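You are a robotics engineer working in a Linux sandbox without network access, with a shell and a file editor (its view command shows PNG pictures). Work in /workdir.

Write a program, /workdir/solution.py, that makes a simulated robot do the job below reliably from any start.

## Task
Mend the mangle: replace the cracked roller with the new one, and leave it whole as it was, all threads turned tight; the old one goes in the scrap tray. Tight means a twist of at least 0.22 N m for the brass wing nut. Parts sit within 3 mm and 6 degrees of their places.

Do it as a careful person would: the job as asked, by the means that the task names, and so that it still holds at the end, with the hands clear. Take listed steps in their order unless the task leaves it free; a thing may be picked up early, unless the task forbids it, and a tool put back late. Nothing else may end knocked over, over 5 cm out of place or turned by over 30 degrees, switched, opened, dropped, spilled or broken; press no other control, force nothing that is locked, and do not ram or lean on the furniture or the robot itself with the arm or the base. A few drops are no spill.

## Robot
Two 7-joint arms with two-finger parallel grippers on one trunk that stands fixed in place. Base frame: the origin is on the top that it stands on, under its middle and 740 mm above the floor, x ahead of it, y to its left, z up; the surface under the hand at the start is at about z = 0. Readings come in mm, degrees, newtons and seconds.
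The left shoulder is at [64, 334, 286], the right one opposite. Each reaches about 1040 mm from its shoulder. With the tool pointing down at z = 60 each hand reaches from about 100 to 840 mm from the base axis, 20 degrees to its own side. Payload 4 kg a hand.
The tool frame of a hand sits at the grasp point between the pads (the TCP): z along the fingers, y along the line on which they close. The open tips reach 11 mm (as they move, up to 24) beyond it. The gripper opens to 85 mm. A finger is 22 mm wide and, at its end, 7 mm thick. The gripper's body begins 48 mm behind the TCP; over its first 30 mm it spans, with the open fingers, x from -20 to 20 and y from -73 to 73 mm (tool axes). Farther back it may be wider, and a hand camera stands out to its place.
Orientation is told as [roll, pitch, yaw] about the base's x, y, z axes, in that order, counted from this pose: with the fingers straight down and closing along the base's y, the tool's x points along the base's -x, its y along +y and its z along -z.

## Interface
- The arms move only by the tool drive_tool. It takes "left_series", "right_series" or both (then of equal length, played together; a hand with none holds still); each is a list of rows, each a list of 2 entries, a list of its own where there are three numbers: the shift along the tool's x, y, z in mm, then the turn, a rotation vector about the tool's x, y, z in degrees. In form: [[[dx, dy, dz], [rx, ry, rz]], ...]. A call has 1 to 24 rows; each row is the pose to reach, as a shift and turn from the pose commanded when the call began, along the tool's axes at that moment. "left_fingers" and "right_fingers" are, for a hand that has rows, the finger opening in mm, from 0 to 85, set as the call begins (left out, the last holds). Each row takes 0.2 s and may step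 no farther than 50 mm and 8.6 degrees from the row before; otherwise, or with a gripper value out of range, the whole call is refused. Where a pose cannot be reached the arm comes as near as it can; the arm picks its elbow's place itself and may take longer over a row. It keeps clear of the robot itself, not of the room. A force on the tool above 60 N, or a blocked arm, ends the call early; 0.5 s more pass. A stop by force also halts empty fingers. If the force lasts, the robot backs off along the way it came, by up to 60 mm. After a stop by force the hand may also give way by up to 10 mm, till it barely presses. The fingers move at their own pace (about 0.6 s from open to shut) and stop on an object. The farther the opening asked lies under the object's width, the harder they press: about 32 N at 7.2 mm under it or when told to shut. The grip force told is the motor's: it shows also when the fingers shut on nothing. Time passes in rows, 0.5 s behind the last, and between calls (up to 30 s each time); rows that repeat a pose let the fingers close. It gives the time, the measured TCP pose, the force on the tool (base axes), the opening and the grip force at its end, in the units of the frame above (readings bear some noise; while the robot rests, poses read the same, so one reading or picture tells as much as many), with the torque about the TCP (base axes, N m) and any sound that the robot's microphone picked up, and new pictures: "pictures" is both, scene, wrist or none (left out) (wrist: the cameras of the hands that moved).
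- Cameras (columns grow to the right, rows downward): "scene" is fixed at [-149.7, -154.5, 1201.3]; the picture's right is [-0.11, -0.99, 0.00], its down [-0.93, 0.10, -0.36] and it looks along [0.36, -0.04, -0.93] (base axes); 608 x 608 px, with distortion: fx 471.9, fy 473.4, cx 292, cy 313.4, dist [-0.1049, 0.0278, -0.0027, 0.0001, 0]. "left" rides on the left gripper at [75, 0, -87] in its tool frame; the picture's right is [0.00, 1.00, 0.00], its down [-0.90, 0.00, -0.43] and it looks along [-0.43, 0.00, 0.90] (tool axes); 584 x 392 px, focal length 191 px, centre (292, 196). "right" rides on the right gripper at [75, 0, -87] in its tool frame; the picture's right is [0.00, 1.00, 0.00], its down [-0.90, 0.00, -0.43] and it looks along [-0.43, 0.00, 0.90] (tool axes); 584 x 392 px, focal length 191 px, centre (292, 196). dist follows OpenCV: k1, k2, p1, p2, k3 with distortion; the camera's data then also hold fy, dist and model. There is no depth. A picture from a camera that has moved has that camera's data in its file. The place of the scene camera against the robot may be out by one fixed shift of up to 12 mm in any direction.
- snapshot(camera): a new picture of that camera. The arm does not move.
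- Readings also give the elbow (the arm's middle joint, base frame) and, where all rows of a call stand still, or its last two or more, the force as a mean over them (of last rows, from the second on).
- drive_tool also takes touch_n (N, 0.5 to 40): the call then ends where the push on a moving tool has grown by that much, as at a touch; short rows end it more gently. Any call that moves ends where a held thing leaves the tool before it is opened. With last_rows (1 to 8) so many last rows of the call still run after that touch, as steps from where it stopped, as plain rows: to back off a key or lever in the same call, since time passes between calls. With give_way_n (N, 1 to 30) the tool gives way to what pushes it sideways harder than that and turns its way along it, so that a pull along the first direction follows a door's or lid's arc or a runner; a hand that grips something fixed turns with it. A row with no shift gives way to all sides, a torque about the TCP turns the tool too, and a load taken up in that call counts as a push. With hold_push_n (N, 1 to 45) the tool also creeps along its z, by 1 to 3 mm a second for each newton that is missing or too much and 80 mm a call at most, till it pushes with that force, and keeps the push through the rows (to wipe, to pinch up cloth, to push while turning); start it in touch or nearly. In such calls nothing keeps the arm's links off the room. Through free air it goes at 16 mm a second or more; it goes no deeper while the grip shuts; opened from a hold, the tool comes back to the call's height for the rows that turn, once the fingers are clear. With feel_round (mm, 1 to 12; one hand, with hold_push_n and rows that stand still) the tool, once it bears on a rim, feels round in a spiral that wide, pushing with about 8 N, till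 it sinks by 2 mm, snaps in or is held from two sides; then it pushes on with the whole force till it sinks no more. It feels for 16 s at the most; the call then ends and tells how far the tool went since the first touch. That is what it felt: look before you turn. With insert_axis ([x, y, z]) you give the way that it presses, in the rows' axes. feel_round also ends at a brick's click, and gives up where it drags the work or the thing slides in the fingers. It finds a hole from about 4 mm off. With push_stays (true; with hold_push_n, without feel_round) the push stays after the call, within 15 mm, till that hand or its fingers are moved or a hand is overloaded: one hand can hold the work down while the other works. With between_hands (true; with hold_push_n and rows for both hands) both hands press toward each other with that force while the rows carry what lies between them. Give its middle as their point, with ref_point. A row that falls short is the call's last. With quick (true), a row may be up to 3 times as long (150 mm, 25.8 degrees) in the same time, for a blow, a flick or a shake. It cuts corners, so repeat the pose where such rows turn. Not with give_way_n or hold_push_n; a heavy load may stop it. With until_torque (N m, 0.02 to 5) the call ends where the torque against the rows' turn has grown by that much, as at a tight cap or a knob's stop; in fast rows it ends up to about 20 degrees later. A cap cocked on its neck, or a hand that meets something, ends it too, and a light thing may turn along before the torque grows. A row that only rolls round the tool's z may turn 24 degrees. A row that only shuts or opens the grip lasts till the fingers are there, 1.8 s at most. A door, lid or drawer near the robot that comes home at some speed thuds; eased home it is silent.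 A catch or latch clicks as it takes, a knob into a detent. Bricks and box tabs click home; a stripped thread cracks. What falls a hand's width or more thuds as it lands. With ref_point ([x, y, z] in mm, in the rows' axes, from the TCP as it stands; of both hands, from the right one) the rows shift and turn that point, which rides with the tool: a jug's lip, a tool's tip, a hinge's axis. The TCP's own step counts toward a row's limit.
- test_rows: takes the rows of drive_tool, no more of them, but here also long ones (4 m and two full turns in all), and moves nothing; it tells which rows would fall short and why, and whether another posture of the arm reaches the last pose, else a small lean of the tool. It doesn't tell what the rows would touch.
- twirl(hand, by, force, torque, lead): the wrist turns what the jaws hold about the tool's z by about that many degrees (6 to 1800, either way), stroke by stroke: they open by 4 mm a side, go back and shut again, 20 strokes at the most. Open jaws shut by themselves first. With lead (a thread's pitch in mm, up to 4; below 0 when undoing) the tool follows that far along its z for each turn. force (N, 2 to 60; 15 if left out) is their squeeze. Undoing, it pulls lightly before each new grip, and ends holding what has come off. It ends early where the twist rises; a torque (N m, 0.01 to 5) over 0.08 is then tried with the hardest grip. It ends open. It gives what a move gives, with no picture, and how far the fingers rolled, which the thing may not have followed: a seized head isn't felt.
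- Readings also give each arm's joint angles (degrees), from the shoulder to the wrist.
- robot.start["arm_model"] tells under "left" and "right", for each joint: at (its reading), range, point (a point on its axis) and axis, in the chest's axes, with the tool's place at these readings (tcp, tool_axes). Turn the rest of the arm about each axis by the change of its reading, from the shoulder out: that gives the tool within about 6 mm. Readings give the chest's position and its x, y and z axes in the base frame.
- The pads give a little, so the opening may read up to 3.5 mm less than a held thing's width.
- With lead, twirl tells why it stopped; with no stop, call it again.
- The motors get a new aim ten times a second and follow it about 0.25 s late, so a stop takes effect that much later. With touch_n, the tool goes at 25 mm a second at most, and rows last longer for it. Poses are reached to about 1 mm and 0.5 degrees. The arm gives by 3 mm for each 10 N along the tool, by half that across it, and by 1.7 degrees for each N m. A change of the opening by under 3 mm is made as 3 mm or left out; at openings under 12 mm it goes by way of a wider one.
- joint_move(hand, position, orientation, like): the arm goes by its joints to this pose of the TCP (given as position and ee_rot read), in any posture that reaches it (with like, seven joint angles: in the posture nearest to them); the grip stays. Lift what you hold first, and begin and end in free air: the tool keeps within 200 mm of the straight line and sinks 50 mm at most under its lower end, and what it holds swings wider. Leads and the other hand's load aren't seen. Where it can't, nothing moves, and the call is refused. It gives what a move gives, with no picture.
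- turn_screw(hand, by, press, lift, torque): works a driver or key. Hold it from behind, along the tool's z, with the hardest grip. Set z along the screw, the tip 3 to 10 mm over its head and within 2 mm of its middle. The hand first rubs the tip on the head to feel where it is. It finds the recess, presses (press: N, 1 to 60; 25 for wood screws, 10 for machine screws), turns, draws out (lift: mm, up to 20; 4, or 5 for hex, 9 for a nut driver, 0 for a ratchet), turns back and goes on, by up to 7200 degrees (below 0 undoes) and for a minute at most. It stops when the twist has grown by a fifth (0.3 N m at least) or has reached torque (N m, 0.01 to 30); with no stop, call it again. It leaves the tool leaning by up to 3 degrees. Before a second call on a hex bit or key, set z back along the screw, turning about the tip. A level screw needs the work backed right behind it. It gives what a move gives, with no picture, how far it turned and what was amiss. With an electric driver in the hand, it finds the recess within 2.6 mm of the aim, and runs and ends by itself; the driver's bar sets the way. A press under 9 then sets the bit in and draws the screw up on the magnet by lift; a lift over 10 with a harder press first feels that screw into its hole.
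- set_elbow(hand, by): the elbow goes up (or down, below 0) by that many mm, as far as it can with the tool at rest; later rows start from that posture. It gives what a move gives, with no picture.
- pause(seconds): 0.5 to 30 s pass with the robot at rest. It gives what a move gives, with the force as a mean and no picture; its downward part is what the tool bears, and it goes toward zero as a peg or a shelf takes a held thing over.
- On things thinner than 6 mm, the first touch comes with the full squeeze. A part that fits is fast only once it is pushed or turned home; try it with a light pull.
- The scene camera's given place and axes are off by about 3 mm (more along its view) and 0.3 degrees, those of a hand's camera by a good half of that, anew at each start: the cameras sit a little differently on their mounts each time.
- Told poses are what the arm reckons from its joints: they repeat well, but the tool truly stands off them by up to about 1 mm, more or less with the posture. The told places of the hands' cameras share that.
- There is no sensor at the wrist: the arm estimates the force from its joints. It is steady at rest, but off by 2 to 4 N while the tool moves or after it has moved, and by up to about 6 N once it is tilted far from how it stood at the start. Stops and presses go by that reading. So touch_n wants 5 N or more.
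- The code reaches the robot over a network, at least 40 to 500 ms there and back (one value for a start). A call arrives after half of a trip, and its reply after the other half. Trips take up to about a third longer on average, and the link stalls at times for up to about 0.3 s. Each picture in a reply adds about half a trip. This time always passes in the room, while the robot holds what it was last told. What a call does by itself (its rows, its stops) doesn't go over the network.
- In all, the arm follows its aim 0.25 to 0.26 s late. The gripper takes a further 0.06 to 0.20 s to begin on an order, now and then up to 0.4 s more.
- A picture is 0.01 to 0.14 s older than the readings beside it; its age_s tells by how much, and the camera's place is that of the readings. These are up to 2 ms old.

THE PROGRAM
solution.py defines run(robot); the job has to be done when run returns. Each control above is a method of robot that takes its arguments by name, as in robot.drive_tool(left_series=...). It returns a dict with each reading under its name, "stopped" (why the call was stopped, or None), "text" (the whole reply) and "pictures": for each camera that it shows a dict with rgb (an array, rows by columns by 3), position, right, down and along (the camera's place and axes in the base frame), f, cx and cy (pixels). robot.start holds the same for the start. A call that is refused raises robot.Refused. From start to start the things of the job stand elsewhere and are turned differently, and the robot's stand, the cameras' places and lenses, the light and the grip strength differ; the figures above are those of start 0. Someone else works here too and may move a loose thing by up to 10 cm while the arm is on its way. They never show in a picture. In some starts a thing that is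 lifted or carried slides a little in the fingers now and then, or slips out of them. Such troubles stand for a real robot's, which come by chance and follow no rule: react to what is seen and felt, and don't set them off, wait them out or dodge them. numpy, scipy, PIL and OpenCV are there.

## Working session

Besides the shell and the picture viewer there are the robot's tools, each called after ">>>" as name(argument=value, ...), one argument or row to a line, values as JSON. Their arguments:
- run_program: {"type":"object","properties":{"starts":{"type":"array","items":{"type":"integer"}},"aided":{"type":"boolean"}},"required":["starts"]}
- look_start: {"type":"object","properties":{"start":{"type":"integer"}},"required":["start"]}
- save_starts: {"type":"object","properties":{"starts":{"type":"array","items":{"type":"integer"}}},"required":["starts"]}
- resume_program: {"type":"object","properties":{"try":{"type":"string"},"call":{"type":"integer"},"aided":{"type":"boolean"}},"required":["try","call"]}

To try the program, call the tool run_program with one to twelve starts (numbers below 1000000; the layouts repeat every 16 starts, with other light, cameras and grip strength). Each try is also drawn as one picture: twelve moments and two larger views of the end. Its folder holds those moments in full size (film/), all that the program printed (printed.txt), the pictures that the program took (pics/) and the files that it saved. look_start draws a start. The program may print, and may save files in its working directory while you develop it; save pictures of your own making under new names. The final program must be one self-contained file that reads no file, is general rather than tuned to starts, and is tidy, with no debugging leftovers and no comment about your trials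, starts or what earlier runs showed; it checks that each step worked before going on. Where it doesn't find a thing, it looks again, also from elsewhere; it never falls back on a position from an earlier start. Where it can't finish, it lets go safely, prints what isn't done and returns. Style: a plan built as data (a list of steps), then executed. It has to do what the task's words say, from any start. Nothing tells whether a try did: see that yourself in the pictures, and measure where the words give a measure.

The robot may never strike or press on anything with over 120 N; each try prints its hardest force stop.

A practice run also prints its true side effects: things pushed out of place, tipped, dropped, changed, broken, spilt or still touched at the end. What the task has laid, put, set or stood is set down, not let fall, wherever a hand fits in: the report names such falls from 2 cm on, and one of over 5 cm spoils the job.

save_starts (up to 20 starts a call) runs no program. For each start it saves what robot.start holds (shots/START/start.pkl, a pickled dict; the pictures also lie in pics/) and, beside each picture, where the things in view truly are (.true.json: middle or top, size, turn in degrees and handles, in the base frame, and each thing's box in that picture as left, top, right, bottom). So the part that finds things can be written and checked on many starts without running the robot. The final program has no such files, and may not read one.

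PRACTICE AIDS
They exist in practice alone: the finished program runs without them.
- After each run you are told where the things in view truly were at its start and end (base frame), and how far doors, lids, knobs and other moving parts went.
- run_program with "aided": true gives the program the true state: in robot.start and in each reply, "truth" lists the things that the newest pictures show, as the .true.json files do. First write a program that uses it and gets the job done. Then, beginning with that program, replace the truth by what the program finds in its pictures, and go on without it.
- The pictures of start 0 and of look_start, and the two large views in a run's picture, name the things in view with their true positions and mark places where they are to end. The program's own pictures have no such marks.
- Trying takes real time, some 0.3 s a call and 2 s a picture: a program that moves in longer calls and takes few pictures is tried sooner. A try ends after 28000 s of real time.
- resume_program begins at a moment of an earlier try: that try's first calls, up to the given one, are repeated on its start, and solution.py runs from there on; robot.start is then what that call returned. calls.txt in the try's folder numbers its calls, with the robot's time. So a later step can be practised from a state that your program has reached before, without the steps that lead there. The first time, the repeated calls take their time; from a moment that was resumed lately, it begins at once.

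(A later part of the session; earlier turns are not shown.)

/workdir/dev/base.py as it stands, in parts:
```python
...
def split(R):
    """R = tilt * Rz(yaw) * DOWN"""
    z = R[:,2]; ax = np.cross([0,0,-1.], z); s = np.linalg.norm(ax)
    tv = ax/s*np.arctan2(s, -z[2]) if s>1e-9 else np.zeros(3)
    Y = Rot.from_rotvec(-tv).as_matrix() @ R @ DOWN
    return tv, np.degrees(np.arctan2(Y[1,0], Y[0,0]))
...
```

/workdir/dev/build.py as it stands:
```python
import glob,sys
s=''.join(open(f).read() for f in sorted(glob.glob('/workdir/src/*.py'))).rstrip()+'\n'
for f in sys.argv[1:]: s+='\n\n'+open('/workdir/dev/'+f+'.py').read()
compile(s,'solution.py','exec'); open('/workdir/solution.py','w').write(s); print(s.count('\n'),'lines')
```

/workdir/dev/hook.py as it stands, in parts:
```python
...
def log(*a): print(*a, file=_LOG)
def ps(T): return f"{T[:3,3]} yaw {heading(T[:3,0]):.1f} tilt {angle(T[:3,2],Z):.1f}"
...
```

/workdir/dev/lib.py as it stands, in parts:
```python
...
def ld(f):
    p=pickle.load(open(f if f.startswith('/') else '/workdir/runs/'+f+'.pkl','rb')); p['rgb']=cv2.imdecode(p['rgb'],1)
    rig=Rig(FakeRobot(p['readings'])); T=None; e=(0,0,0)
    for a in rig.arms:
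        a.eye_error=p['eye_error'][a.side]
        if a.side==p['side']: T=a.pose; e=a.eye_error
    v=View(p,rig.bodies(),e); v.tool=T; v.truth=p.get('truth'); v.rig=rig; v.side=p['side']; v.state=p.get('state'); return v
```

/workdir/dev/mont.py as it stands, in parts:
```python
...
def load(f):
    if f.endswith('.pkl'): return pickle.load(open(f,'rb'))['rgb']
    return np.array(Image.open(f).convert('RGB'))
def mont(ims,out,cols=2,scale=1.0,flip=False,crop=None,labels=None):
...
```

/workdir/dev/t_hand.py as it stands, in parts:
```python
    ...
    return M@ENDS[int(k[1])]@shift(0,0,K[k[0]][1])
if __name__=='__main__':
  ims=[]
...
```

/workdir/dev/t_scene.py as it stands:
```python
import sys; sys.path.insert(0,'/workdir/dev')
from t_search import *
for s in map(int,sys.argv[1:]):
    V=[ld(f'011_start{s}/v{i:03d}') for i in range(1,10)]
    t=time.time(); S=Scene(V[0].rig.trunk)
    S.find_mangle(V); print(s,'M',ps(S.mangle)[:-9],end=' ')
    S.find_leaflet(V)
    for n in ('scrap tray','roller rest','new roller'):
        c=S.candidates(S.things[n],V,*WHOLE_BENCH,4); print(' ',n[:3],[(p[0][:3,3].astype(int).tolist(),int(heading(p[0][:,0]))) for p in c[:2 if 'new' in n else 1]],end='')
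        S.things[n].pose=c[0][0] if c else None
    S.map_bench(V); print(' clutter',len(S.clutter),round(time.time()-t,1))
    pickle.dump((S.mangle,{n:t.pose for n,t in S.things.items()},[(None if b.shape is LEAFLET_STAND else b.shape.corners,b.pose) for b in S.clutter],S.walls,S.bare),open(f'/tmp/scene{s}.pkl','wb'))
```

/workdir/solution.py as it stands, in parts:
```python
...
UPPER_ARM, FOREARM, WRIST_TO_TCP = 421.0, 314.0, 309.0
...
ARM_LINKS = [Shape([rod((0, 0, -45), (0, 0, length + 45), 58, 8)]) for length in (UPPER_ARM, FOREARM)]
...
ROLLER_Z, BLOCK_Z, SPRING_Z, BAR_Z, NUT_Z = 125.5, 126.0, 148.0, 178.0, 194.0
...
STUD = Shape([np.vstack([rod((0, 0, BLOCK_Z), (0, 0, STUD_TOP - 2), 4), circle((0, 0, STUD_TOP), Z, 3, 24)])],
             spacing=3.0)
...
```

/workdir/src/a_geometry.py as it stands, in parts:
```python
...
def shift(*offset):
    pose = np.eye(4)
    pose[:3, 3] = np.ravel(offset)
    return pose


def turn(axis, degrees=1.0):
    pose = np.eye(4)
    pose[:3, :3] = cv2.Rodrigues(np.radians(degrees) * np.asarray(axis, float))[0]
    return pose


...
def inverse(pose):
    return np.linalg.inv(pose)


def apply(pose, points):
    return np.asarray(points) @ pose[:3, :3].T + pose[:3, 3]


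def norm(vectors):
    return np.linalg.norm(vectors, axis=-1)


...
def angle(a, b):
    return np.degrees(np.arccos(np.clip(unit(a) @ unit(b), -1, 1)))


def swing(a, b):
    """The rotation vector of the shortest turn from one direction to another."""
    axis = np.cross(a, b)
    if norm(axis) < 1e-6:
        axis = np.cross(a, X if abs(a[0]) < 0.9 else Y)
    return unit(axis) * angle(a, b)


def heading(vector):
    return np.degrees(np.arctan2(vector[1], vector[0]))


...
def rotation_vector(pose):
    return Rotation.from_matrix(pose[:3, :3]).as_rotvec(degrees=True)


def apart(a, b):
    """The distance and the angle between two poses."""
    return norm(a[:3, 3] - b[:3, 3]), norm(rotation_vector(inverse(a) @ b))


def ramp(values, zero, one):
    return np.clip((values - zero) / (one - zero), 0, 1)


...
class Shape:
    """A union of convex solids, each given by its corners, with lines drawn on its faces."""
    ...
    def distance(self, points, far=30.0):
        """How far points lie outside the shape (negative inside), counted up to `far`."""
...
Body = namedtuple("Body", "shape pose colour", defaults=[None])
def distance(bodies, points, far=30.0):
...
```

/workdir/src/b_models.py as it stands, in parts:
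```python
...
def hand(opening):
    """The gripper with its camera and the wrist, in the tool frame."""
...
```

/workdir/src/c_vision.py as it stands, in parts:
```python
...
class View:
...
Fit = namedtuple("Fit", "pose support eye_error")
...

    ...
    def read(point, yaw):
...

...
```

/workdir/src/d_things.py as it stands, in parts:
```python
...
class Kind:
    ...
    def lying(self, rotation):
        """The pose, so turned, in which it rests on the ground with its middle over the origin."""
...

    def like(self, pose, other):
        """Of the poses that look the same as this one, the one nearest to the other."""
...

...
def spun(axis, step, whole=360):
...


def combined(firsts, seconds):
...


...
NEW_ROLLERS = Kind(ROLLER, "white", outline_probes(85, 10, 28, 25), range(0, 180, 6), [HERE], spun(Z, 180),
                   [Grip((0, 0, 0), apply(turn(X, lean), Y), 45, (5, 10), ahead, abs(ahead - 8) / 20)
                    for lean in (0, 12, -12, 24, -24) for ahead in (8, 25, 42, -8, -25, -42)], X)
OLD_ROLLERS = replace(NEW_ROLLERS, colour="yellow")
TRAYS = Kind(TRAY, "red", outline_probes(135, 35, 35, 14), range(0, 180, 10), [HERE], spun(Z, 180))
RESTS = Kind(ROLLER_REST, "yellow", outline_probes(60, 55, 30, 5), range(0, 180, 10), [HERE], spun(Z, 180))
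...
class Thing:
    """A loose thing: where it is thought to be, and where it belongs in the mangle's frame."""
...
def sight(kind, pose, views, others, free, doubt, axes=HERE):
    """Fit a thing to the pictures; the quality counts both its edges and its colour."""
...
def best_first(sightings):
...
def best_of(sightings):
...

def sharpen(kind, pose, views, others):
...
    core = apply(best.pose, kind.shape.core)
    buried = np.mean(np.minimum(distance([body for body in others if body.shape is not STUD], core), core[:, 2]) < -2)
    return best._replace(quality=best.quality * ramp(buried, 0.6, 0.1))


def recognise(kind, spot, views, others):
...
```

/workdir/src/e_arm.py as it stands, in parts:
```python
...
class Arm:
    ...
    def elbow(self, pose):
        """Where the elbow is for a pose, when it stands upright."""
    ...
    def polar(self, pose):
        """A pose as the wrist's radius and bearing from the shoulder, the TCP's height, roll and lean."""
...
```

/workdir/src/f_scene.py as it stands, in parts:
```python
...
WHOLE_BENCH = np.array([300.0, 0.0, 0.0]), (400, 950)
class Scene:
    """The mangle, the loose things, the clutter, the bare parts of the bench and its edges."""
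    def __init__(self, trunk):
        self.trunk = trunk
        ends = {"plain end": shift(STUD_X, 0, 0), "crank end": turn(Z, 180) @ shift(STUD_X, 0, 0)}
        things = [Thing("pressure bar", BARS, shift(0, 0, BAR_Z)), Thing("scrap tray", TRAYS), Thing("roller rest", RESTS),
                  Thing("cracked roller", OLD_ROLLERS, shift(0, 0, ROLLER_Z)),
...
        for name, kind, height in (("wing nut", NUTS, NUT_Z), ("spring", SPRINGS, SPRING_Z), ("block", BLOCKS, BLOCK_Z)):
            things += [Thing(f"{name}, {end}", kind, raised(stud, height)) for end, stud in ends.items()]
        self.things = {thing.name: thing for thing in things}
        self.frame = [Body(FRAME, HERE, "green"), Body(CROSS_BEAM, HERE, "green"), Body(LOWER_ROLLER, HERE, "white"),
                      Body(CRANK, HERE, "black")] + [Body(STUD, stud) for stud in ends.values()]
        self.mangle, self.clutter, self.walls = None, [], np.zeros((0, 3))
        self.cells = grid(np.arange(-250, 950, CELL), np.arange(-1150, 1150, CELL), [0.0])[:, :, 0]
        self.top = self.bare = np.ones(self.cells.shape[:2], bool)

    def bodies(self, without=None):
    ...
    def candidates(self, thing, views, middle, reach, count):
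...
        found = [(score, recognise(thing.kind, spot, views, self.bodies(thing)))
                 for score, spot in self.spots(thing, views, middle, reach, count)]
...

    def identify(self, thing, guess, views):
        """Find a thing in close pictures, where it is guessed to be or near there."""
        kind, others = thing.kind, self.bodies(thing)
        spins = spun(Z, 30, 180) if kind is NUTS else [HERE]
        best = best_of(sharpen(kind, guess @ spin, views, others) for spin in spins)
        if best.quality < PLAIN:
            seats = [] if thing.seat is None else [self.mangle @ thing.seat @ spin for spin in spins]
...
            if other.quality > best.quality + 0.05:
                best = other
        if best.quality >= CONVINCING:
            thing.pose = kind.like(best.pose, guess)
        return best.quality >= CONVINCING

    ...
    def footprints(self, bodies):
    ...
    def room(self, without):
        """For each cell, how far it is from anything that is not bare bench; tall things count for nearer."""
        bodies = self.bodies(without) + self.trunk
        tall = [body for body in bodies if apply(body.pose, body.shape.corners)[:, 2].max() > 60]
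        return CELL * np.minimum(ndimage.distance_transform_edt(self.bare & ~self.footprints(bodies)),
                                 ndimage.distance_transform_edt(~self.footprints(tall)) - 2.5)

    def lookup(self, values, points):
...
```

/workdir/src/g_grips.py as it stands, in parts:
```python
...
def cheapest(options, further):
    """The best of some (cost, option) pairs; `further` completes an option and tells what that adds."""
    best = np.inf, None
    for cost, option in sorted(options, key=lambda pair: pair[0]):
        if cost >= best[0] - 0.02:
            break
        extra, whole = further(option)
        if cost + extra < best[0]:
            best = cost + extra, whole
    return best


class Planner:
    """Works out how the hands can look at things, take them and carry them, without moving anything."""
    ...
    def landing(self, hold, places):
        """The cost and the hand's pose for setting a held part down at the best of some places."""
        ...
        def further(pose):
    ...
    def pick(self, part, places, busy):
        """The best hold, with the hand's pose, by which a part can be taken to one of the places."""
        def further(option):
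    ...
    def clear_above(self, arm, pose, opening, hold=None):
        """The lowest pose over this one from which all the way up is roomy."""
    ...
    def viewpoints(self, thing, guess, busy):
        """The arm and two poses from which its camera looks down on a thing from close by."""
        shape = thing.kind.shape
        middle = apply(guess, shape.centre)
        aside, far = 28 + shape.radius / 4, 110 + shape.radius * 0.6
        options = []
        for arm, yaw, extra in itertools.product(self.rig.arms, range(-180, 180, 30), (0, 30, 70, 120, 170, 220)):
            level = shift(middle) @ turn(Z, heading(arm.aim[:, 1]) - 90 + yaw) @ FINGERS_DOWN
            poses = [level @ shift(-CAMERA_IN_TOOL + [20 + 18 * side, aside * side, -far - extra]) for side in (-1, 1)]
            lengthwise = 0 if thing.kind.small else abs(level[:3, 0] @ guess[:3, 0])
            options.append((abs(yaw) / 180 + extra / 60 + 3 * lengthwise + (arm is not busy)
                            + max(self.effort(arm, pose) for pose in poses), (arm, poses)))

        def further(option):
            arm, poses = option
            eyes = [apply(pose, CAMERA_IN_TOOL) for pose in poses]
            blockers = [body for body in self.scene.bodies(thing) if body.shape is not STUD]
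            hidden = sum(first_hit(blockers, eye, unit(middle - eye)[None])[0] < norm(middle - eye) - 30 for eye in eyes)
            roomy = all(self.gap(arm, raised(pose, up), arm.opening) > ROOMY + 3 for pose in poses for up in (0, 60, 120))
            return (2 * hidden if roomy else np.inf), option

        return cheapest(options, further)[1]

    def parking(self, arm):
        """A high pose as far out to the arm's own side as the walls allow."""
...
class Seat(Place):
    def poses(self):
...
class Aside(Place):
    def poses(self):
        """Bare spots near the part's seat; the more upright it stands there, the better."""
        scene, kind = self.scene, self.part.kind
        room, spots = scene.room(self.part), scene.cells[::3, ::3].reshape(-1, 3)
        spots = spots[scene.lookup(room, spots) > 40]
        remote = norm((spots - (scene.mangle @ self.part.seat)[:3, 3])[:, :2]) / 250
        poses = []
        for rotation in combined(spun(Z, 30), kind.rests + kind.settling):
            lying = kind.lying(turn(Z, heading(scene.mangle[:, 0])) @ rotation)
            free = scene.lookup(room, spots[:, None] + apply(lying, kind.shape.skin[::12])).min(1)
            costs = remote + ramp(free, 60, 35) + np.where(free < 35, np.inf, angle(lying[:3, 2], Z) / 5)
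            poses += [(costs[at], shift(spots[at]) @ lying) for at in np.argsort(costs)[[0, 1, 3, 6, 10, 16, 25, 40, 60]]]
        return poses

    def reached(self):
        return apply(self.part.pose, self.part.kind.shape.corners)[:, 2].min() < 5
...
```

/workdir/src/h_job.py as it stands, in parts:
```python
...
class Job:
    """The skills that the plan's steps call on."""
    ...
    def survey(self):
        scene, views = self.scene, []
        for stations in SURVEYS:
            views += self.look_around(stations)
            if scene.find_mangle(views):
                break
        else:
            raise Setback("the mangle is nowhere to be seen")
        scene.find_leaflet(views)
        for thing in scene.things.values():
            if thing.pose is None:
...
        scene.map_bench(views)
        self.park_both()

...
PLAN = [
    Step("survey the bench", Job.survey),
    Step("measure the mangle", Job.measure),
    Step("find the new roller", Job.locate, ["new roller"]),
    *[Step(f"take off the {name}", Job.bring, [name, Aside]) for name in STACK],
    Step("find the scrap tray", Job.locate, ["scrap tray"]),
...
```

```bash
cd /workdir; python - <<'E'
p='src/d_things.py'; s=open(p).read()
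a=s.index('def sharpen(')
s=s[:a]+'''def sharpen(kind, pose, views, others):
    """The closest fit from a rough pose; a thing is taken to stand higher, or to lean, only if that is plainly better."""
    best = sight(kind, pose, views, others, SLIDING, 4)
    for free in (LEVEL, FREE) if kind.grips else ():
        freer = sight(kind, sight(kind, best.pose, views, others, free, 7).pose, views, others, free, 3)
        length, degrees = apart(best.pose, kind.like(freer.pose, best.pose))
        if freer.quality > best.quality + 0.03 and (length > 2.5 or degrees > 150 / kind.shape.radius):
            best = freer
    core = apply(best.pose, kind.shape.core)
    buried = np.mean(np.minimum(distance([body for body in others if body.shape is not STUD], core), core[:, 2]) < -2)
    return best._replace(quality=best.quality * ramp(buried, 0.6, 0.1))


def recognise(kind, spot, views, others):
    """Try each way in which a thing may lie at a spot; the answer is the likeliest few."""
    rests = combined(spun(Z, 30), kind.rests) if kind.small else kind.rests
    return best_first(sight(kind, spot @ kind.lying(rest), views, others, SLIDING, 8 if kind.small else 10)
                      for rest in rests)[:5]


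'''
open(p,'w').write(s)
p='src/f_scene.py'; s=open(p).read()
s=s.replace('''        """Where a thing may be, best first."""''','''        """The spots where a thing may be, best first, each with the likeliest ways for it to lie there."""''')
s=s.replace("return [sighting for _, sighting in sorted(found, key=lambda pair: -pair[0] - pair[1].quality)]","found.sort(key=lambda pair: -pair[0] - pair[1][0].quality)\n        return [[sighting.pose for sighting in sightings] for _, sightings in found]")
s=s.replace('''            seats = [] if thing.seat is None else [self.mangle @ thing.seat @ spin for spin in spins]
            other = best_of(self.candidates(thing, views, guess[:3, 3], (130, 130), 2)
                            + [sharpen(kind, seat, views, others) for seat in seats])
''','''            seats = [] if thing.seat is None else [self.mangle @ thing.seat @ spin for spin in spins]
            nearby = self.candidates(thing, views, guess[:3, 3], (130, 130), 2)
            other = best_of(sharpen(kind, pose, views, others) for pose in itertools.chain(seats, *nearby))
''')
s=s.replace('''Thing("scrap tray", TRAYS),
                  Thing("cracked roller", OLD_ROLLERS, shift(0, 0, ROLLER_Z)),
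                  Thing("new roller", NEW_ROLLERS, shift(0, 0, ROLLER_Z)), Thing("roller rest", RESTS)]''','''Thing("scrap tray", TRAYS), Thing("roller rest", RESTS),
                  Thing("cracked roller", OLD_ROLLERS, shift(0, 0, ROLLER_Z)),
                  Thing("new roller", NEW_ROLLERS, shift(0, 0, ROLLER_Z))]''')
open(p,'w').write(s)
p='src/h_job.py'; s=open(p).read()
s=s.replace("found.pose for found in","poses[0] for poses in")
open(p,'w').write(s)
p='src/c_vision.py'; s=open(p).read()
s=s.replace("SLIDING, LEVEL, FREE, BETWEEN_PADS, EYE = [0, 1, 5], [0, 1, 2, 5], [0, 1, 2, 3, 4, 5], [0, 2, 4], [6, 7, 8]","ACROSS, SLIDING, LEVEL, FREE = [0, 1], [0, 1, 5], [0, 1, 2, 5], [0, 1, 2, 3, 4, 5]\nBETWEEN_PADS, EYE = [0, 2, 4], [6, 7, 8]")
open(p,'w').write(s)
p='dev/t_scene.py'; s=open(p).read()
s=s.replace("('scrap tray','new roller','roller rest')","('scrap tray','roller rest','new roller')").replace("[(round(float(q),2),p[:3,3].astype(int).tolist(),int(angle(p[:3,2],Z))) for q,p in","[(p[0][:3,3].astype(int).tolist(),int(heading(p[0][:,0]))) for p in").replace("c[0].pose","c[0][0]")
open(p,'w').write(s)
E
cat > dev/t_plan.py <<'E'
import sys; sys.path.insert(0,'/workdir/dev')
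from lib import *
def setup(s):
    v=ld(f'011_start{s}/v003'); rig=v.rig; S=Scene(rig.trunk)
    S.mangle,P,C,S.walls,S.bare=pickle.load(open(f'/tmp/scene{s}.pkl','rb'))
    for n,p in P.items(): S.things[n].pose=p
    S.clutter=[Body(LEAFLET_STAND if c is None else Shape([c]),p) for c,p in C]
    pl=Planner(rig,S)
    for a in rig.arms:
        T=pl.parking(a); a.aim=T; j=[a.shoulder,a.elbow(T),apply(T,-WRIST_TO_TCP*Z)]
        a.parked=[Body(l,shift(x)@turn(swing(Z,y-x))) for l,x,y in zip(ARM_LINKS,j,j[1:])]+[Body(hand(85),T)]
    return rig,S,pl
def pp(a,T): return f"{T[:3,3].round().astype(int)}{a.polar(T)[[0,3,4,5]].round().astype(int)}".replace('  ',' ').replace('  ',' ')
if __name__=='__main__':
  for s in map(int,sys.argv[1:]):
    rig,S,pl=setup(s); busy=None; print('==',s,[round(a.polar(a.aim)[1]) for a in rig.arms])
    for st in PLAN:
        if st.skill is not Job.bring: continue
        n,P=st.arguments; part=S.things[n]; t=time.time()
        for _ in range(3):
            vp=pl.viewpoints(part,part.pose,busy); busy=vp[0]
            for stop in (P(S,part),Aside(S,part)):
                c=pl.pick(part,stop.poses(),busy)
                if c: break
            if not c: print(n,'NONE'); break
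            h,T=c; a=h.arm; busy=a; cost,L=pl.landing(h,stop.poses())
            a.aim=pl.clear_above(a,T,h.width,h); G=pl.clear_above(a,L,h.width,h)
            try: w=pl.way(a,G,h.width,h); w=round(w[0][-1][2,3])
            except Setback: w='NOWAY'
            print(n[:3]+n[-9:-8],type(stop).__name__[:2],vp[0].side[0],int(vp[1][0][2,3]),a.side[0],h.opening,pp(a,T),'->',pp(a,L),f'c{cost:.1f} up{(a.aim-T)[2,3]:.0f} {(G-L)[2,3]:.0f} h{w} {time.time()-t:.1f}s')
            part.pose=L@h.inside; a.aim=G
            if isinstance(stop,P): break
E
(python dev/t_scene.py 0 1 2 3 4 5 > /tmp/o1 2>&1 & python dev/t_scene.py 7 8 9 11 14 15 >/tmp/o2 2>&1; wait; cat /tmp/o1 /tmp/o2); python dev/t_plan.py 0 1
```

```text
0 M [ 248.07 -248.33    0.  ] yaw 90.0   scr [([170, -606, 0], 0)]  rol [([206, 75, 0], 90)]  new [([237, -58, 22], 1), ([255, -57, 22], 2)] clutter 3 9.0
1 M [ 195.26 -198.78    0.  ] yaw 90.1   scr [([117, -560, 0], 0)]  rol [([72, 143, 0], 96)]  new [([76, 105, 27], 6), ([11, 100, 22], 5)] clutter 3 8.4
2 M [245.77 149.57   0.  ] yaw 89.9   scr [([170, -210, 0], 0)]  rol [([206, 472, 0], 90)]  new [([78, 142, 22], 26), ([106, 157, 22], 26)] clutter 3 8.7
3 M [ 246.8  -302.31    0.  ] yaw 90.0   scr [([169, -660, 0], -1)]  rol [([186, -9, 0], 89)]  new [([184, -50, 27], 0), ([234, -50, 27], 0)] clutter 3 7.9
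4 M [ 243.22 -250.9     0.  ] yaw 89.9   scr [([166, -608, 0], 0)]  rol [([213, 101, 0], 108)]  new [([225, 64, 27], 19), ([271, 79, 27], 19)] clutter 3 8.3
5 M [ 193.62 -300.11    0.  ] yaw 89.8   scr [([114, -661, 0], 0)]  rol [([360, 467, 0], 0)]  new [([204, -11, 22], 149), ([539, 114, 22], 90)] clutter 4 8.3
7 M [ 194.71 -202.46    0.  ] yaw 90.1   scr [([118, -564, 0], 0)]  rol [([83, 151, 0], 4)]  new [([90, 108, 27], 4), ([175, 114, 27], 4)] clutter 3 9.1
8 M [ 195.98 -252.37    0.  ] yaw 89.7   scr [([115, -613, 0], 0)]  rol [([156, 74, 0], 90)]  new [([211, -37, 22], 7), ([224, -35, 22], 6)] clutter 3 8.7
9 M [ 194.32 -199.68    0.  ] yaw 90.0   scr [([119, -560, 0], 0)]  rol [([154, 126, 0], 90)]  new [([202, 0, 22], 0), ([256, 0, 22], 0)] clutter 3 8.1
11 M [245.18 147.79   0.  ] yaw 90.0   scr [([170, -213, 0], 0)]  rol [([206, 474, 0], 90)]  new [([333, 285, 22], 86), ([354, 385, 22], 70)] clutter 3 8.0
14 M [ 242.98 -248.47    0.  ] yaw 89.8   scr [([168, -613, 0], 0)]  rol [([203, 77, 0], 89)]  new [([110, -143, 22], 87), ([627, 145, 22], 85)] clutter 3 8.1
15 M [ 244.79 -199.04    0.  ] yaw 90.1   scr [([168, -561, 0], 0)]  rol [([19, 571, 0], 0)]  new [([254, 100, 22], 156), ([298, 81, 22], 156)] clutter 4 8.2
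== 0 [0, -70]
winp As l 240 l 35 [ 248 -107 220][476 -1 0 0] -> [ 410 -160 26][602 -13 0 0] c0.7 up28 58 h248 1.2s
winc As r 240 r 35 [ 248 -389 220][197 -50 0 0] -> [ 410 -400 26][357 -86 0 0] c0.6 up28 58 h248 0.8s
pres As r 305 r 54 [ 248 -203 204][227 56 0 0] -> [ 500 -265 26][445 82 0 0] c1.0 up46 58 h250 1.6s
sprp As r 196 l 41 [ 248 -107 182][476 -23 0 0] -> [ 80 -130 34][460 -2 0 0] c1.1 up76 298 h258 49.7s
sprc As r 196 r 41 [ 248 -389 182][197 -72 0 0] -> [ 410 -310 34][351 87 0 0] c0.7 up76 58 h258 7.4s
blop As r 178 r 52 [ 248 -116 161][285 41 0 0] -> [ 19 171 35][503 55 0 0] c1.6 up94 58 h255 24.8s
bloc As r 178 r 52 [ 248 -380 161][195 -75 0 0] -> [ 411 -521 35][400 -31 0 0] c0.8 up94 58 h255 20.5s
crae Sc r 222 r 54 [ 248 -240 137][208 65 0 0] -> [ 178 -606 38][301 66 0 0] c0.0 up88 52 h250 1.6s
newe Se l 119 r 65 [194 -57 34][343 106 -13 9] -> [ 248 -204 137][260 46 -7 7] c0.7 up130 100 h264 4.5s
bloc Se r 82 r 52 [ 411 -521 35][400 -31 0 0] -> [ 248 -380 161][195 -75 0 0] c1.7 up58 94 h213 1.4s
blop Se r 82 r 52 [ 19 171 35][503 55 0 0] -> [ 248 -116 161][285 41 0 0] c1.5 up58 94 h233 1.5s
sprc Se r 78 r 41 [ 410 -310 34][351 87 0 0] -> [ 248 -389 182][197 -72 0 0] c0.0 up58 76 h92 0.4s
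sprp Se l 78 l 41 [ 80 -130 34][460 -2 0 0] -> [ 248 -107 182][476 -23 0 0] c0.0 up298 76 h332 0.3s
pres Se r 127 r 54 [ 500 -265 26][445 82 0 0] -> [ 248 -203 204][227 56 0 0] c0.0 up58 46 h164 0.9s
winc Se r 76 r 35 [ 410 -400 26][357 49 0 0] -> [ 248 -389 228][197 85 0 0] c0.2 up58 22 h84 1.4s
winp Se r 76 r 35 [ 410 -160 26][389 87 0 0] -> [ 248 -107 228][291 93 0 0] c0.2 up58 22 h164 1.6s
== 1 [0, -70]
winp As l 240 l 35 [195 -58 220][411 3 0 0] -> [ 380 -160 26][585 -11 0 0] c0.8 up28 58 h248 0.8s
winc As r 410 r 35 [ 195 -340 220][136 -63 0 0] -> [ 350 -430 26][307 -78 0 0] c0.7 up28 58 h248 0.9s
pres As r 305 r 54 [ 195 -154 204][222 38 0 0] -> [ 470 -235 26][421 77 0 0] c1.5 up46 304 h250 1.7s
sprp As r 196 r 41 [195 -58 182][304 26 0 0] -> [ 380 -250 34][330 76 0 0] c1.1 up76 58 h258 28.9s
sprc As r 196 r 41 [ 199 -340 182][193 3 -1 10] -> [ 380 -337 34][323 82 -10 1] c1.5 up76 58 h258 26.3s
blop As r 178 l 52 [195 -71 160][474 -16 3 10] -> [ -42 -190 34][543 -73 10 3] c1.8 up94 298 h254 21.2s
bloc As r 248 r 52 [ 195 -343 157][215 -39 19 23] -> [ 368 -527 31][325 -92 30 -1] c3.5 up94 58 h251 26.9s
crae Sc l 222 r 54 [ 195 -189 137][237 35 -6 8] -> [ 128 -560 38][260 62 -9 5] c1.0 up100 52 h237 4.6s
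newe Se r 124 r 65 [ 84 106 39][437 -80 0 0] -> [ 195 -191 137][194 44 0 0] c0.5 up52 100 h271 2.1s
bloc Se r 82 r 52 [ 368 -527 31][325 -92 30 -1] -> [ 195 -343 157][215 -39 19 23] c2.6 up58 94 h209 2.4s
blop Se l 82 l 52 [ -42 -190 34][543 -73 10 3] -> [195 -71 160][474 -16 3 10] c1.5 up298 94 h332 1.1s
sprc Se l 78 r 41 [ 380 -343 34][327 -78 10 2] -> [ 199 -340 182][193 3 -1 10] c0.8 up58 76 h92 3.5s
sprp Se r 78 r 41 [ 380 -250 34][330 76 0 0] -> [195 -58 182][304 26 0 0] c0.0 up58 76 h152 0.7sTraceback (most recent call last):
  File "/workdir/dev/t_plan.py", line 21, in <module>
    vp=pl.viewpoints(part,part.pose,busy); busy=vp[0]
                                                ~~^^^
TypeError: 'NoneType' object is not subscriptable
```

```bash
cd /workdir; python - <<'E'
p='src/g_grips.py'; s=open(p).read()
s=s.replace('''    best = np.inf, None
    for cost, option in sorted(options, key=lambda pair: pair[0]):
        if cost >= best[0] - 0.02:
            break
        extra, whole = further(option)
''','''    best, feasible = (np.inf, None), 0
    for cost, option in sorted(options, key=lambda pair: pair[0]):
        if cost >= best[0] - 0.1 * feasible:
            break
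        extra, whole = further(option)
        feasible += np.isfinite(extra)
''')
s=s.replace('''    """The best of some (cost, option) pairs; `further` completes an option and tells what that adds."""''','''    """Nearly the best of some (cost, option) pairs; `further` completes an option and tells what that adds."""''')
s=s.replace('''        for arm, yaw, extra in itertools.product(self.rig.arms, range(-180, 180, 30), (0, 30, 70, 120, 170, 220)):
''','''        for arm, yaw, ahead, extra in itertools.product(self.rig.arms, range(-180, 180, 30), (20, -5), (0, 40, 90, 150, 220)):
''')
s=s.replace("[20 + 18 * side, aside","[ahead + 15 * side, aside")
s=s.replace("options.append((abs(yaw) / 180 + extra / 60 +","options.append((abs(yaw) / 180 + (extra - ahead) / 60 +")
s=s.replace('''[:, :2]) / 250''','''[:, :2]) / 300''')
s=s.replace('''            costs = remote + ramp(free, 60, 35) + np.where(free < 35, np.inf, angle(lying[:3, 2], Z) / 5)
''','''            costs = remote + 2 * ramp(free, 50, 25) + np.where(free < 25, np.inf, angle(lying[:3, 2], Z) / 5)
''')
s=s.replace('''40, 60]]]
        return poses
''','''40, 60]]]
        least = min(cost for cost, _ in poses)
        return [(cost - least, pose) for cost, pose in poses]
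''')
s=s.replace("scene.lookup(room, spots) > 40","scene.lookup(room, spots) > 30")
open(p,'w').write(s)
p='src/f_scene.py'; s=open(p).read()
s=s.replace('''tall things count for nearer."""''','''edges and tall things count as nearer."""''')
s=s.replace("ndimage.distance_transform_edt(~self.footprints(tall)) - 2.5)","ndimage.distance_transform_edt(self.top & ~self.footprints(tall)) - 5)")
open(p,'w').write(s)
p='src/h_job.py'; s=open(p).read()
s=s.replace('''        for thing in scene.things.values():
            if thing.pose is None:
                thing.pose = next((poses[0] for poses in scene.candidates(thing, views, *WHOLE_BENCH, 4)), None)
''','''        for thing in map(scene.things.get, ("scrap tray", "new roller", "roller rest", "new roller")):
            thing.pose = next((poses[0] for poses in scene.candidates(thing, views, *WHOLE_BENCH, 4)), None)
''')
open(p,'w').write(s)
p='dev/t_scene.py'; s=open(p).read()
s=s.replace("('scrap tray','roller rest','new roller')","('scrap tray','new roller','roller rest','new roller')").replace("c[:2 if 'new' in n else 1]","c[:1]")
open(p,'w').write(s)
p='dev/t_plan.py'; s=open(p).read()
s=s.replace("if __name__=='__main__':\n","""def bmap(S):
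    r=S.room(None); im=np.repeat(np.clip(60+r*3,0,255)[...,None],3,2).astype(np.uint8); im[~S.bare]=(0,0,120); im[~S.top]=0; im[S.footprints(S.bodies()+S.trunk)]=(220,60,0); return im[::-1,::-1]
if __name__=='__main__':
  ims=[]
""")
s=s.replace("            print(n[:3]+n[-9:-8]","            if cost>2.5 or angle(T[:3,2],-Z)>5 or angle(L[:3,2],-Z)>5 or w=='NOWAY' or time.time()-t>6 or (G-L)[2,3]>110 or (a.aim-T)[2,3]>110 or vp[1][0][2,3]-T[2,3]>110: print(n[:3]+n[-9:-8]")
s+="    ims.append(bmap(S))\n  mont(ims,f'/workdir/dev/p{sys.argv[1]}.png',3,1.8,labels=sys.argv[1:])\n"
open(p,'w').write(s)
E
( (python dev/t_scene.py 0 1 2 3 4 5 >/dev/null; python dev/t_plan.py 0 1 2 3 4 5) > /tmp/o1 2>&1 & (python dev/t_scene.py 7 8 9 11 14 15 >/dev/null; python dev/t_plan.py 7 8 9 11 14 15) >/tmp/o2 2>&1; wait; cat /tmp/o1 /tmp/o2); python dev/mont.py dev/p0.png dev/p7.png -c 1 -o dev/a.png
```

```text
== 0 [0, -70]
newe Se l 119 r 65 [194 -57 34][343 106 -13 9] -> [ 248 -204 137][260 46 -7 7] c0.7 up130 100 h264 3.3s
== 1 [0, -70]
pres As r 305 r 54 [ 195 -154 204][222 38 0 0] -> [ 470 -265 26][415 81 0 0] c0.0 up46 304 h250 0.4s
sprc As r 196 r 41 [ 199 -340 182][193 3 -1 10] -> [ 380 -337 34][323 82 -10 1] c0.7 up76 58 h258 0.9s
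blop As r 178 r 52 [195 -67 161][296 27 0 0] -> [-69 201 35][547 -44 0 0] c0.3 up94 298 h255 0.9s
bloc As r 178 r 52 [ 195 -343 157][215 -39 19 23] -> [ 187 -700 31][371 -86 30 2] c2.2 up94 58 h251 2.9s
crae Sc r 222 r 54 [ 195 -189 137][237 35 -6 8] -> [ 128 -560 38][260 62 -9 5] c1.0 up100 52 h237 1.2s
newe Se l 164 l 65 [ 85 104 39][292 90 0 12] -> [ 195 -207 137][553 -14 0 0] c0.0 up88 100 h267 1.5s
bloc Se r 92 r 52 [ 187 -700 31][371 -86 30 2] -> [ 195 -343 157][215 -39 19 23] c2.6 up58 94 h189 1.5s
blop Se r 92 r 52 [-69 201 35][547 -44 0 0] -> [195 -67 161][296 27 0 0] c1.5 up298 94 h333 0.4s
sprc Se r 88 r 41 [ 380 -343 34][327 -78 10 2] -> [ 199 -340 182][193 3 -1 10] c0.8 up58 76 h92 1.1s
pres Se r 127 r 54 [ 470 -265 26][415 81 0 0] -> [ 195 -154 204][222 38 0 0] c0.0 up304 46 h330 0.3s
== 2 [70, -20]
newe Se r 159 r 65 [ 87 144 34][420 -56 7 -10] -> [246 158 137][522 21 0 0] c0.0 up58 88 h112 1.1s
== 3 [0, -70]
crae Sc r 222 r 65 [ 249 -294 137][256 82 2 12] -> [ 178 -661 38][351 69 0 0] c1.8 up100 52 h237 1.3s
newe Se r 124 r 65 [210 -50 39][317 -62 0 0] -> [ 247 -277 137][194 74 0 0] c0.5 up124 88 h263 1.5s
== 4 [0, -70]
== 5 [0, -70]
pres As r 455 r 54 [ 194 -255 204][153 61 0 0] -> [ 245 -820 26][524 69 0 0] c0.0 up46 58 h250 1.2s
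sprp As r 196 r 41 [ 194 -159 182][217 38 0 0] -> [ 470 -280 34][413 83 0 0] c0.1 up76 298 h258 0.3s
bloc As r 178 r 52 [ 193 -436 160][208 -40 6 8] -> [ 437 -495 34][409 -89 10 0] c0.7 up94 58 h254 2.4s
crae Sc r 442 r 65 [ 196 -292 137][204 79 2 12] -> [ 122 -661 38][337 79 0 0] c1.8 up88 52 h250 1.8s
newe Se r 164 l 65 [197 -9 39][324 43 7 -7] -> [ 194 -290 137][582 -13 -2 -10] c0.8 up52 148 h211 3.2s
bloc Se r 92 r 52 [ 437 -495 34][409 -89 10 0] -> [ 193 -436 160][208 -40 6 8] c2.7 up58 94 h192 1.5s
sprp Se r 88 r 41 [ 470 -280 34][413 83 0 0] -> [ 194 -159 182][217 38 0 0] c0.0 up298 76 h332 0.3s
== 7 [20, -70]
sprc As r 196 r 41 [ 198 -343 182][192 4 -1 10] -> [ 348 -523 34][355 -77 10 2] c0.7 up76 58 h258 0.9s
bloc As r 178 r 52 [ 195 -346 157][218 -38 19 24] -> [ 303 -700 31][543 43 -20 22] c2.2 up94 58 h251 3.1s
crae Sc r 312 r 54 [ 195 -192 137][234 35 -6 8] -> [ 128 -564 38][264 63 -9 5] c0.9 up100 52 h237 1.5s
newe Se r 124 r 65 [100 109 39][453 -74 10 3] -> [ 195 -192 137][234 35 -6 8] c0.7 up52 100 h271 2.0s
bloc Se r 92 r 52 [ 303 -700 31][543 43 -20 22] -> [ 195 -346 157][218 -38 19 24] c2.6 up58 94 h209 1.8s
sprc Se r 88 r 41 [ 350 -523 34][381 -49 8 6] -> [ 198 -343 182][192 4 -1 10] c0.8 up58 76 h92 1.1s
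== 8 [0, -70]
bloc As r 178 r 52 [ 195 -388 160][175 -51 8 6] -> [ 200 -766 34][509 -16 3 10] c0.7 up94 58 h254 2.1s
crae Sc r 262 r 65 [ 198 -244 137][220 67 5 11] -> [ 124 -613 38][291 77 0 0] c1.8 up88 52 h230 1.7s
newe Se l 119 l 65 [219 -34 34][336 70 -4 -11] -> [ 196 -260 137][606 -13 0 0] c0.2 up124 88 h258 1.6s
bloc Se r 92 r 52 [ 200 -766 34][509 -16 3 10] -> [ 195 -388 160][175 -51 8 6] c3.0 up58 94 h192 1.3s
== 9 [0, -70]
sprc As r 196 r 41 [ 198 -341 182][192 3 -1 10] -> [ 380 -337 34][323 82 -10 1] c0.7 up76 58 h258 1.0s
bloc As r 178 r 52 [ 194 -343 157][215 -39 19 23] -> [ 187 -700 31][371 -86 30 2] c2.2 up94 58 h251 4.0s
crae Sc r 222 r 54 [ 194 -190 137][236 35 -6 8] -> [ 130 -561 38][261 62 -9 5] c1.0 up100 52 h237 1.3s
newe Se l 119 l 65 [210 6 33][250 52 -15 -19] -> [ 194 -208 137][554 -14 0 0] c0.0 up112 88 h265 1.8s
bloc Se r 92 r 52 [ 187 -700 31][371 -86 30 2] -> [ 194 -343 157][215 -39 19 23] c2.6 up58 94 h189 1.6s
sprc Se r 88 r 41 [ 380 -337 34][323 82 -10 1] -> [ 198 -341 182][192 3 -1 10] c0.8 up58 76 h92 1.2s
== 11 [70, -20]
blop As l 178 l 52 [245 280 161][192 -75 0 0] -> [530 142 35][506 -68 0 0] c0.1 up94 298 h255 1.2s
newe Se l 269 l 65 [337 258 34][419 -77 4 26] -> [245 121 138][322 -35 6 8] c0.7 up58 100 h132 1.8s
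blop Se l 92 l 52 [530 142 35][506 -68 0 0] -> [245 280 161][192 -75 0 0] c1.7 up298 94 h333 0.6s
pres Se l 167 l 54 [149 643 26][325 -44 0 0] -> [245 103 204][293 -39 0 0] c0.0 up58 46 h224 1.0s
== 14 [0, -70]
newe Se r 159 l 65 [ 110 -152 34][484 -9 0 0] -> [ 243 -256 137][614 -18 0 0] c0.3 up298 100 h332 0.6s
== 15 [0, -70]
```

View /workdir/dev/a.png

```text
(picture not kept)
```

```bash
cd /workdir; sed -i 's/S.walls,S.bare),open/S.walls,S.bare,S.top),open/' dev/t_scene.py; sed -i 's/S.mangle,P,C,S.walls,S.bare=/S.mangle,P,C,S.walls,S.bare,S.top=/' dev/t_plan.py
cat > dev/spy.py <<'E'
def _wrap(cls, name, after=None, before=None):
    f = getattr(cls, name)
    def wrapped(*a, **k):
        c = before(*a, **k) if before else None
        try: r = f(*a, **k)
        except Exception as e:
            if name in ('take', 'put', 'locate'): log(f'!! {name}: {type(e).__name__} {e}')
            raise
        if after: after(r, c, *a, **k)
        return r
    setattr(cls, name, wrapped)
def _true(thing):
    key = {'new roller': 'new roller', 'cracked roller': 'cracked', 'scrap tray': 'scrap', 'roller rest': 'rest'}.get(thing.name, thing.name.split(',')[0])
    c = apply(thing.pose, thing.kind.shape.centre)
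    L = [t for t in _N.get('truth') or [] if key in t['name'] and 'goal' not in t['name']]
    if not L: return ''
    t = min(L, key=lambda t: norm(t.get('centre', t.get('top')) - c))
    return f"TRUE err {c - t.get('centre', t.get('top'))} yaw {t.get('yaw')} tilt {t.get('tilt')}"
_Q = []
_sharpen = sharpen
def sharpen(*a):
    r = _sharpen(*a); _Q.append(round(float(r.quality), 2)); return r
_S = []
_sight = sight
def sight(*a):
    r = _sight(*a); _S.append(round(float(r.quality), 2)); return r
_wrap(Scene, 'identify', lambda r, c, s, t, g, v: log(f'ID {t.name} {r} q{_Q[0]} max{max(_Q)} n{len(_Q)} {ps(t.pose)} {_true(t)}'), lambda *a: _Q.clear())
_wrap(Scene, 'measure_mangle', lambda r, c, s, *a: log(f'MANGLE {ps(s.mangle)} eye {r}'))
_wrap(Job, 'check_hold', lambda r, c, j, v: log(f'HOLD q{_S[0]} slid{max(_S[1:])} d{(j.hold.inside - c)[:3, 3]} r{rotation_vector(j.hold.inside @ inverse(c))} {_true(j.hold.part)}'), lambda j, v: (_S.clear(), j.hold.inside)[1])
_wrap(Job, 'lower', lambda r, c, j, p: log(f'LOWER {j.hold.part.name} high {r:.1f} off {(j.hold.arm.pose - p)[:2, 3]}'))
_wrap(Job, 'take', None, lambda j, h, p: log(f'TAKE {h.part.name} {h.arm.side} w{h.width} {p[:3, 3]} polar {h.arm.polar(p)} #{_N["call"]}'))
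_wrap(Job, 'put', None, lambda j, p: log(f'PUT {p.part.name} {type(p).__name__} #{_N["call"]}'))
_wrap(Job, 'locate')
def _state(j):
    S = j.scene
    return dict(mangle=S.mangle, poses={n: t.pose for n, t in S.things.items()}, hold=j.hold and (j.hold.arm.side, j.hold.part.name, *j.hold[2:]))
def _full(j):
    S = j.scene
    return dict(_state(j), clutter=[(None if b.shape is LEAFLET_STAND else b.shape.corners, b.pose, b.colour) for b in S.clutter], walls=S.walls, bare=S.bare, top=S.top,
                eyes=[a.eye_error for a in j.rig.arms], parked=[[b.pose for b in a.parked] for a in j.rig.arms], arm=j.arm and j.arm.side, call=_N['call'])
def _restore(j, d):
    S = j.scene; S.mangle, S.walls, S.bare, S.top = d['mangle'], d['walls'], d['bare'], d['top']
    for n, p in d['poses'].items(): S.things[n].pose = p
    S.clutter = [Body(LEAFLET_STAND if c is None else Shape([c]), p, col) for c, p, col in d['clutter']]
    for a, e, P in zip(j.rig.arms, d['eyes'], d['parked']):
        a.eye_error = e; a.parked = [b._replace(pose=p) for b, p in zip(a.parked, P)]
        if a.side == d['arm']: j.arm = a
    _N['call'] = d['call']
def _logged_step(i, step):
    def skill(j, *a):
        _N['state'] = lambda: _state(j)
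        log(f"STEP {i} {step.words} #{_N['call']} t{j.rig.readings['clock']} cpu{_tm.process_time():.0f}")
        _pk.dump(_full(j), open(f'step{i}.pkl', 'wb'))
        return getattr(Job, step.skill.__name__)(j, *a)
    return step._replace(skill=skill)
PLAN = [_logged_step(i, s) for i, s in enumerate(PLAN)]
E
python dev/build.py hook spy
```

```text
1661 lines
```

>>> run_program(
  starts=[4],
  aided=true,
)

```text
start 4: the program ran to its end; ended at 1515 s after 785 calls; force stops 0; side effects: none; picture: runs/012_start4/film.png
truly, at the start (base frame, mm): new roller middle [227.0, 64.0, 28.0], turned 19.0 degrees; pressure bar middle [245.0, -250.0, 186.0], turned -90.0 degrees; bearing block middle [245.0, -119.0, 137.0], turned 90.0 degrees; coil spring middle [245.0, -109.0, 163.0], turned -90.0 degrees; bearing block middle [245.0, -381.0, 137.0], turned -90.0 degrees; coil spring middle [245.0, -391.0, 163.0], turned -90.0 degrees; brass wing nut middle [245.0, -109.0, 204.0], turned -90.0 degrees; brass wing nut middle [245.0, -391.0, 204.0], turned -90.0 degrees; cracked roller middle [245.0, -250.0, 126.0], turned -90.0 degrees; mangle scrap top [170.0, -610.0, 4.0], turned -90.0 degrees; mangle leaflet middle [474.0, 50.0, 133.0], turned -93.0 degrees; table mangle crank middle [245.0, -283.0, 74.0], turned to 0.0 degrees (shut 0.0, open 360.0)
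truly, at the end (base frame, mm): new roller middle [245.0, -250.0, 126.0], turned 90.0 degrees; pressure bar middle [245.0, -251.0, 186.0], turned -90.0 degrees; bearing block middle [245.0, -120.0, 137.0], turned 91.0 degrees; coil spring middle [245.0, -109.0, 163.0], turned -98.0 degrees; bearing block middle [246.0, -380.0, 137.0], turned -90.0 degrees; coil spring middle [245.0, -391.0, 163.0], turned -90.0 degrees; brass wing nut middle [245.0, -109.0, 204.0], turned -107.0 degrees; brass wing nut middle [245.0, -391.0, 204.0], turned 24.0 degrees; cracked roller middle [171.0, -608.0, 26.0], turned -180.0 degrees; mangle scrap top [170.0, -610.0, 4.0], turned -90.0 degrees
truly, parts that move: table mangle crank turns from 0 (shut) to 360 (open) degrees: 0 at the start, 0 to 0 on the way, 0 at the end
The mangle is mended.
```

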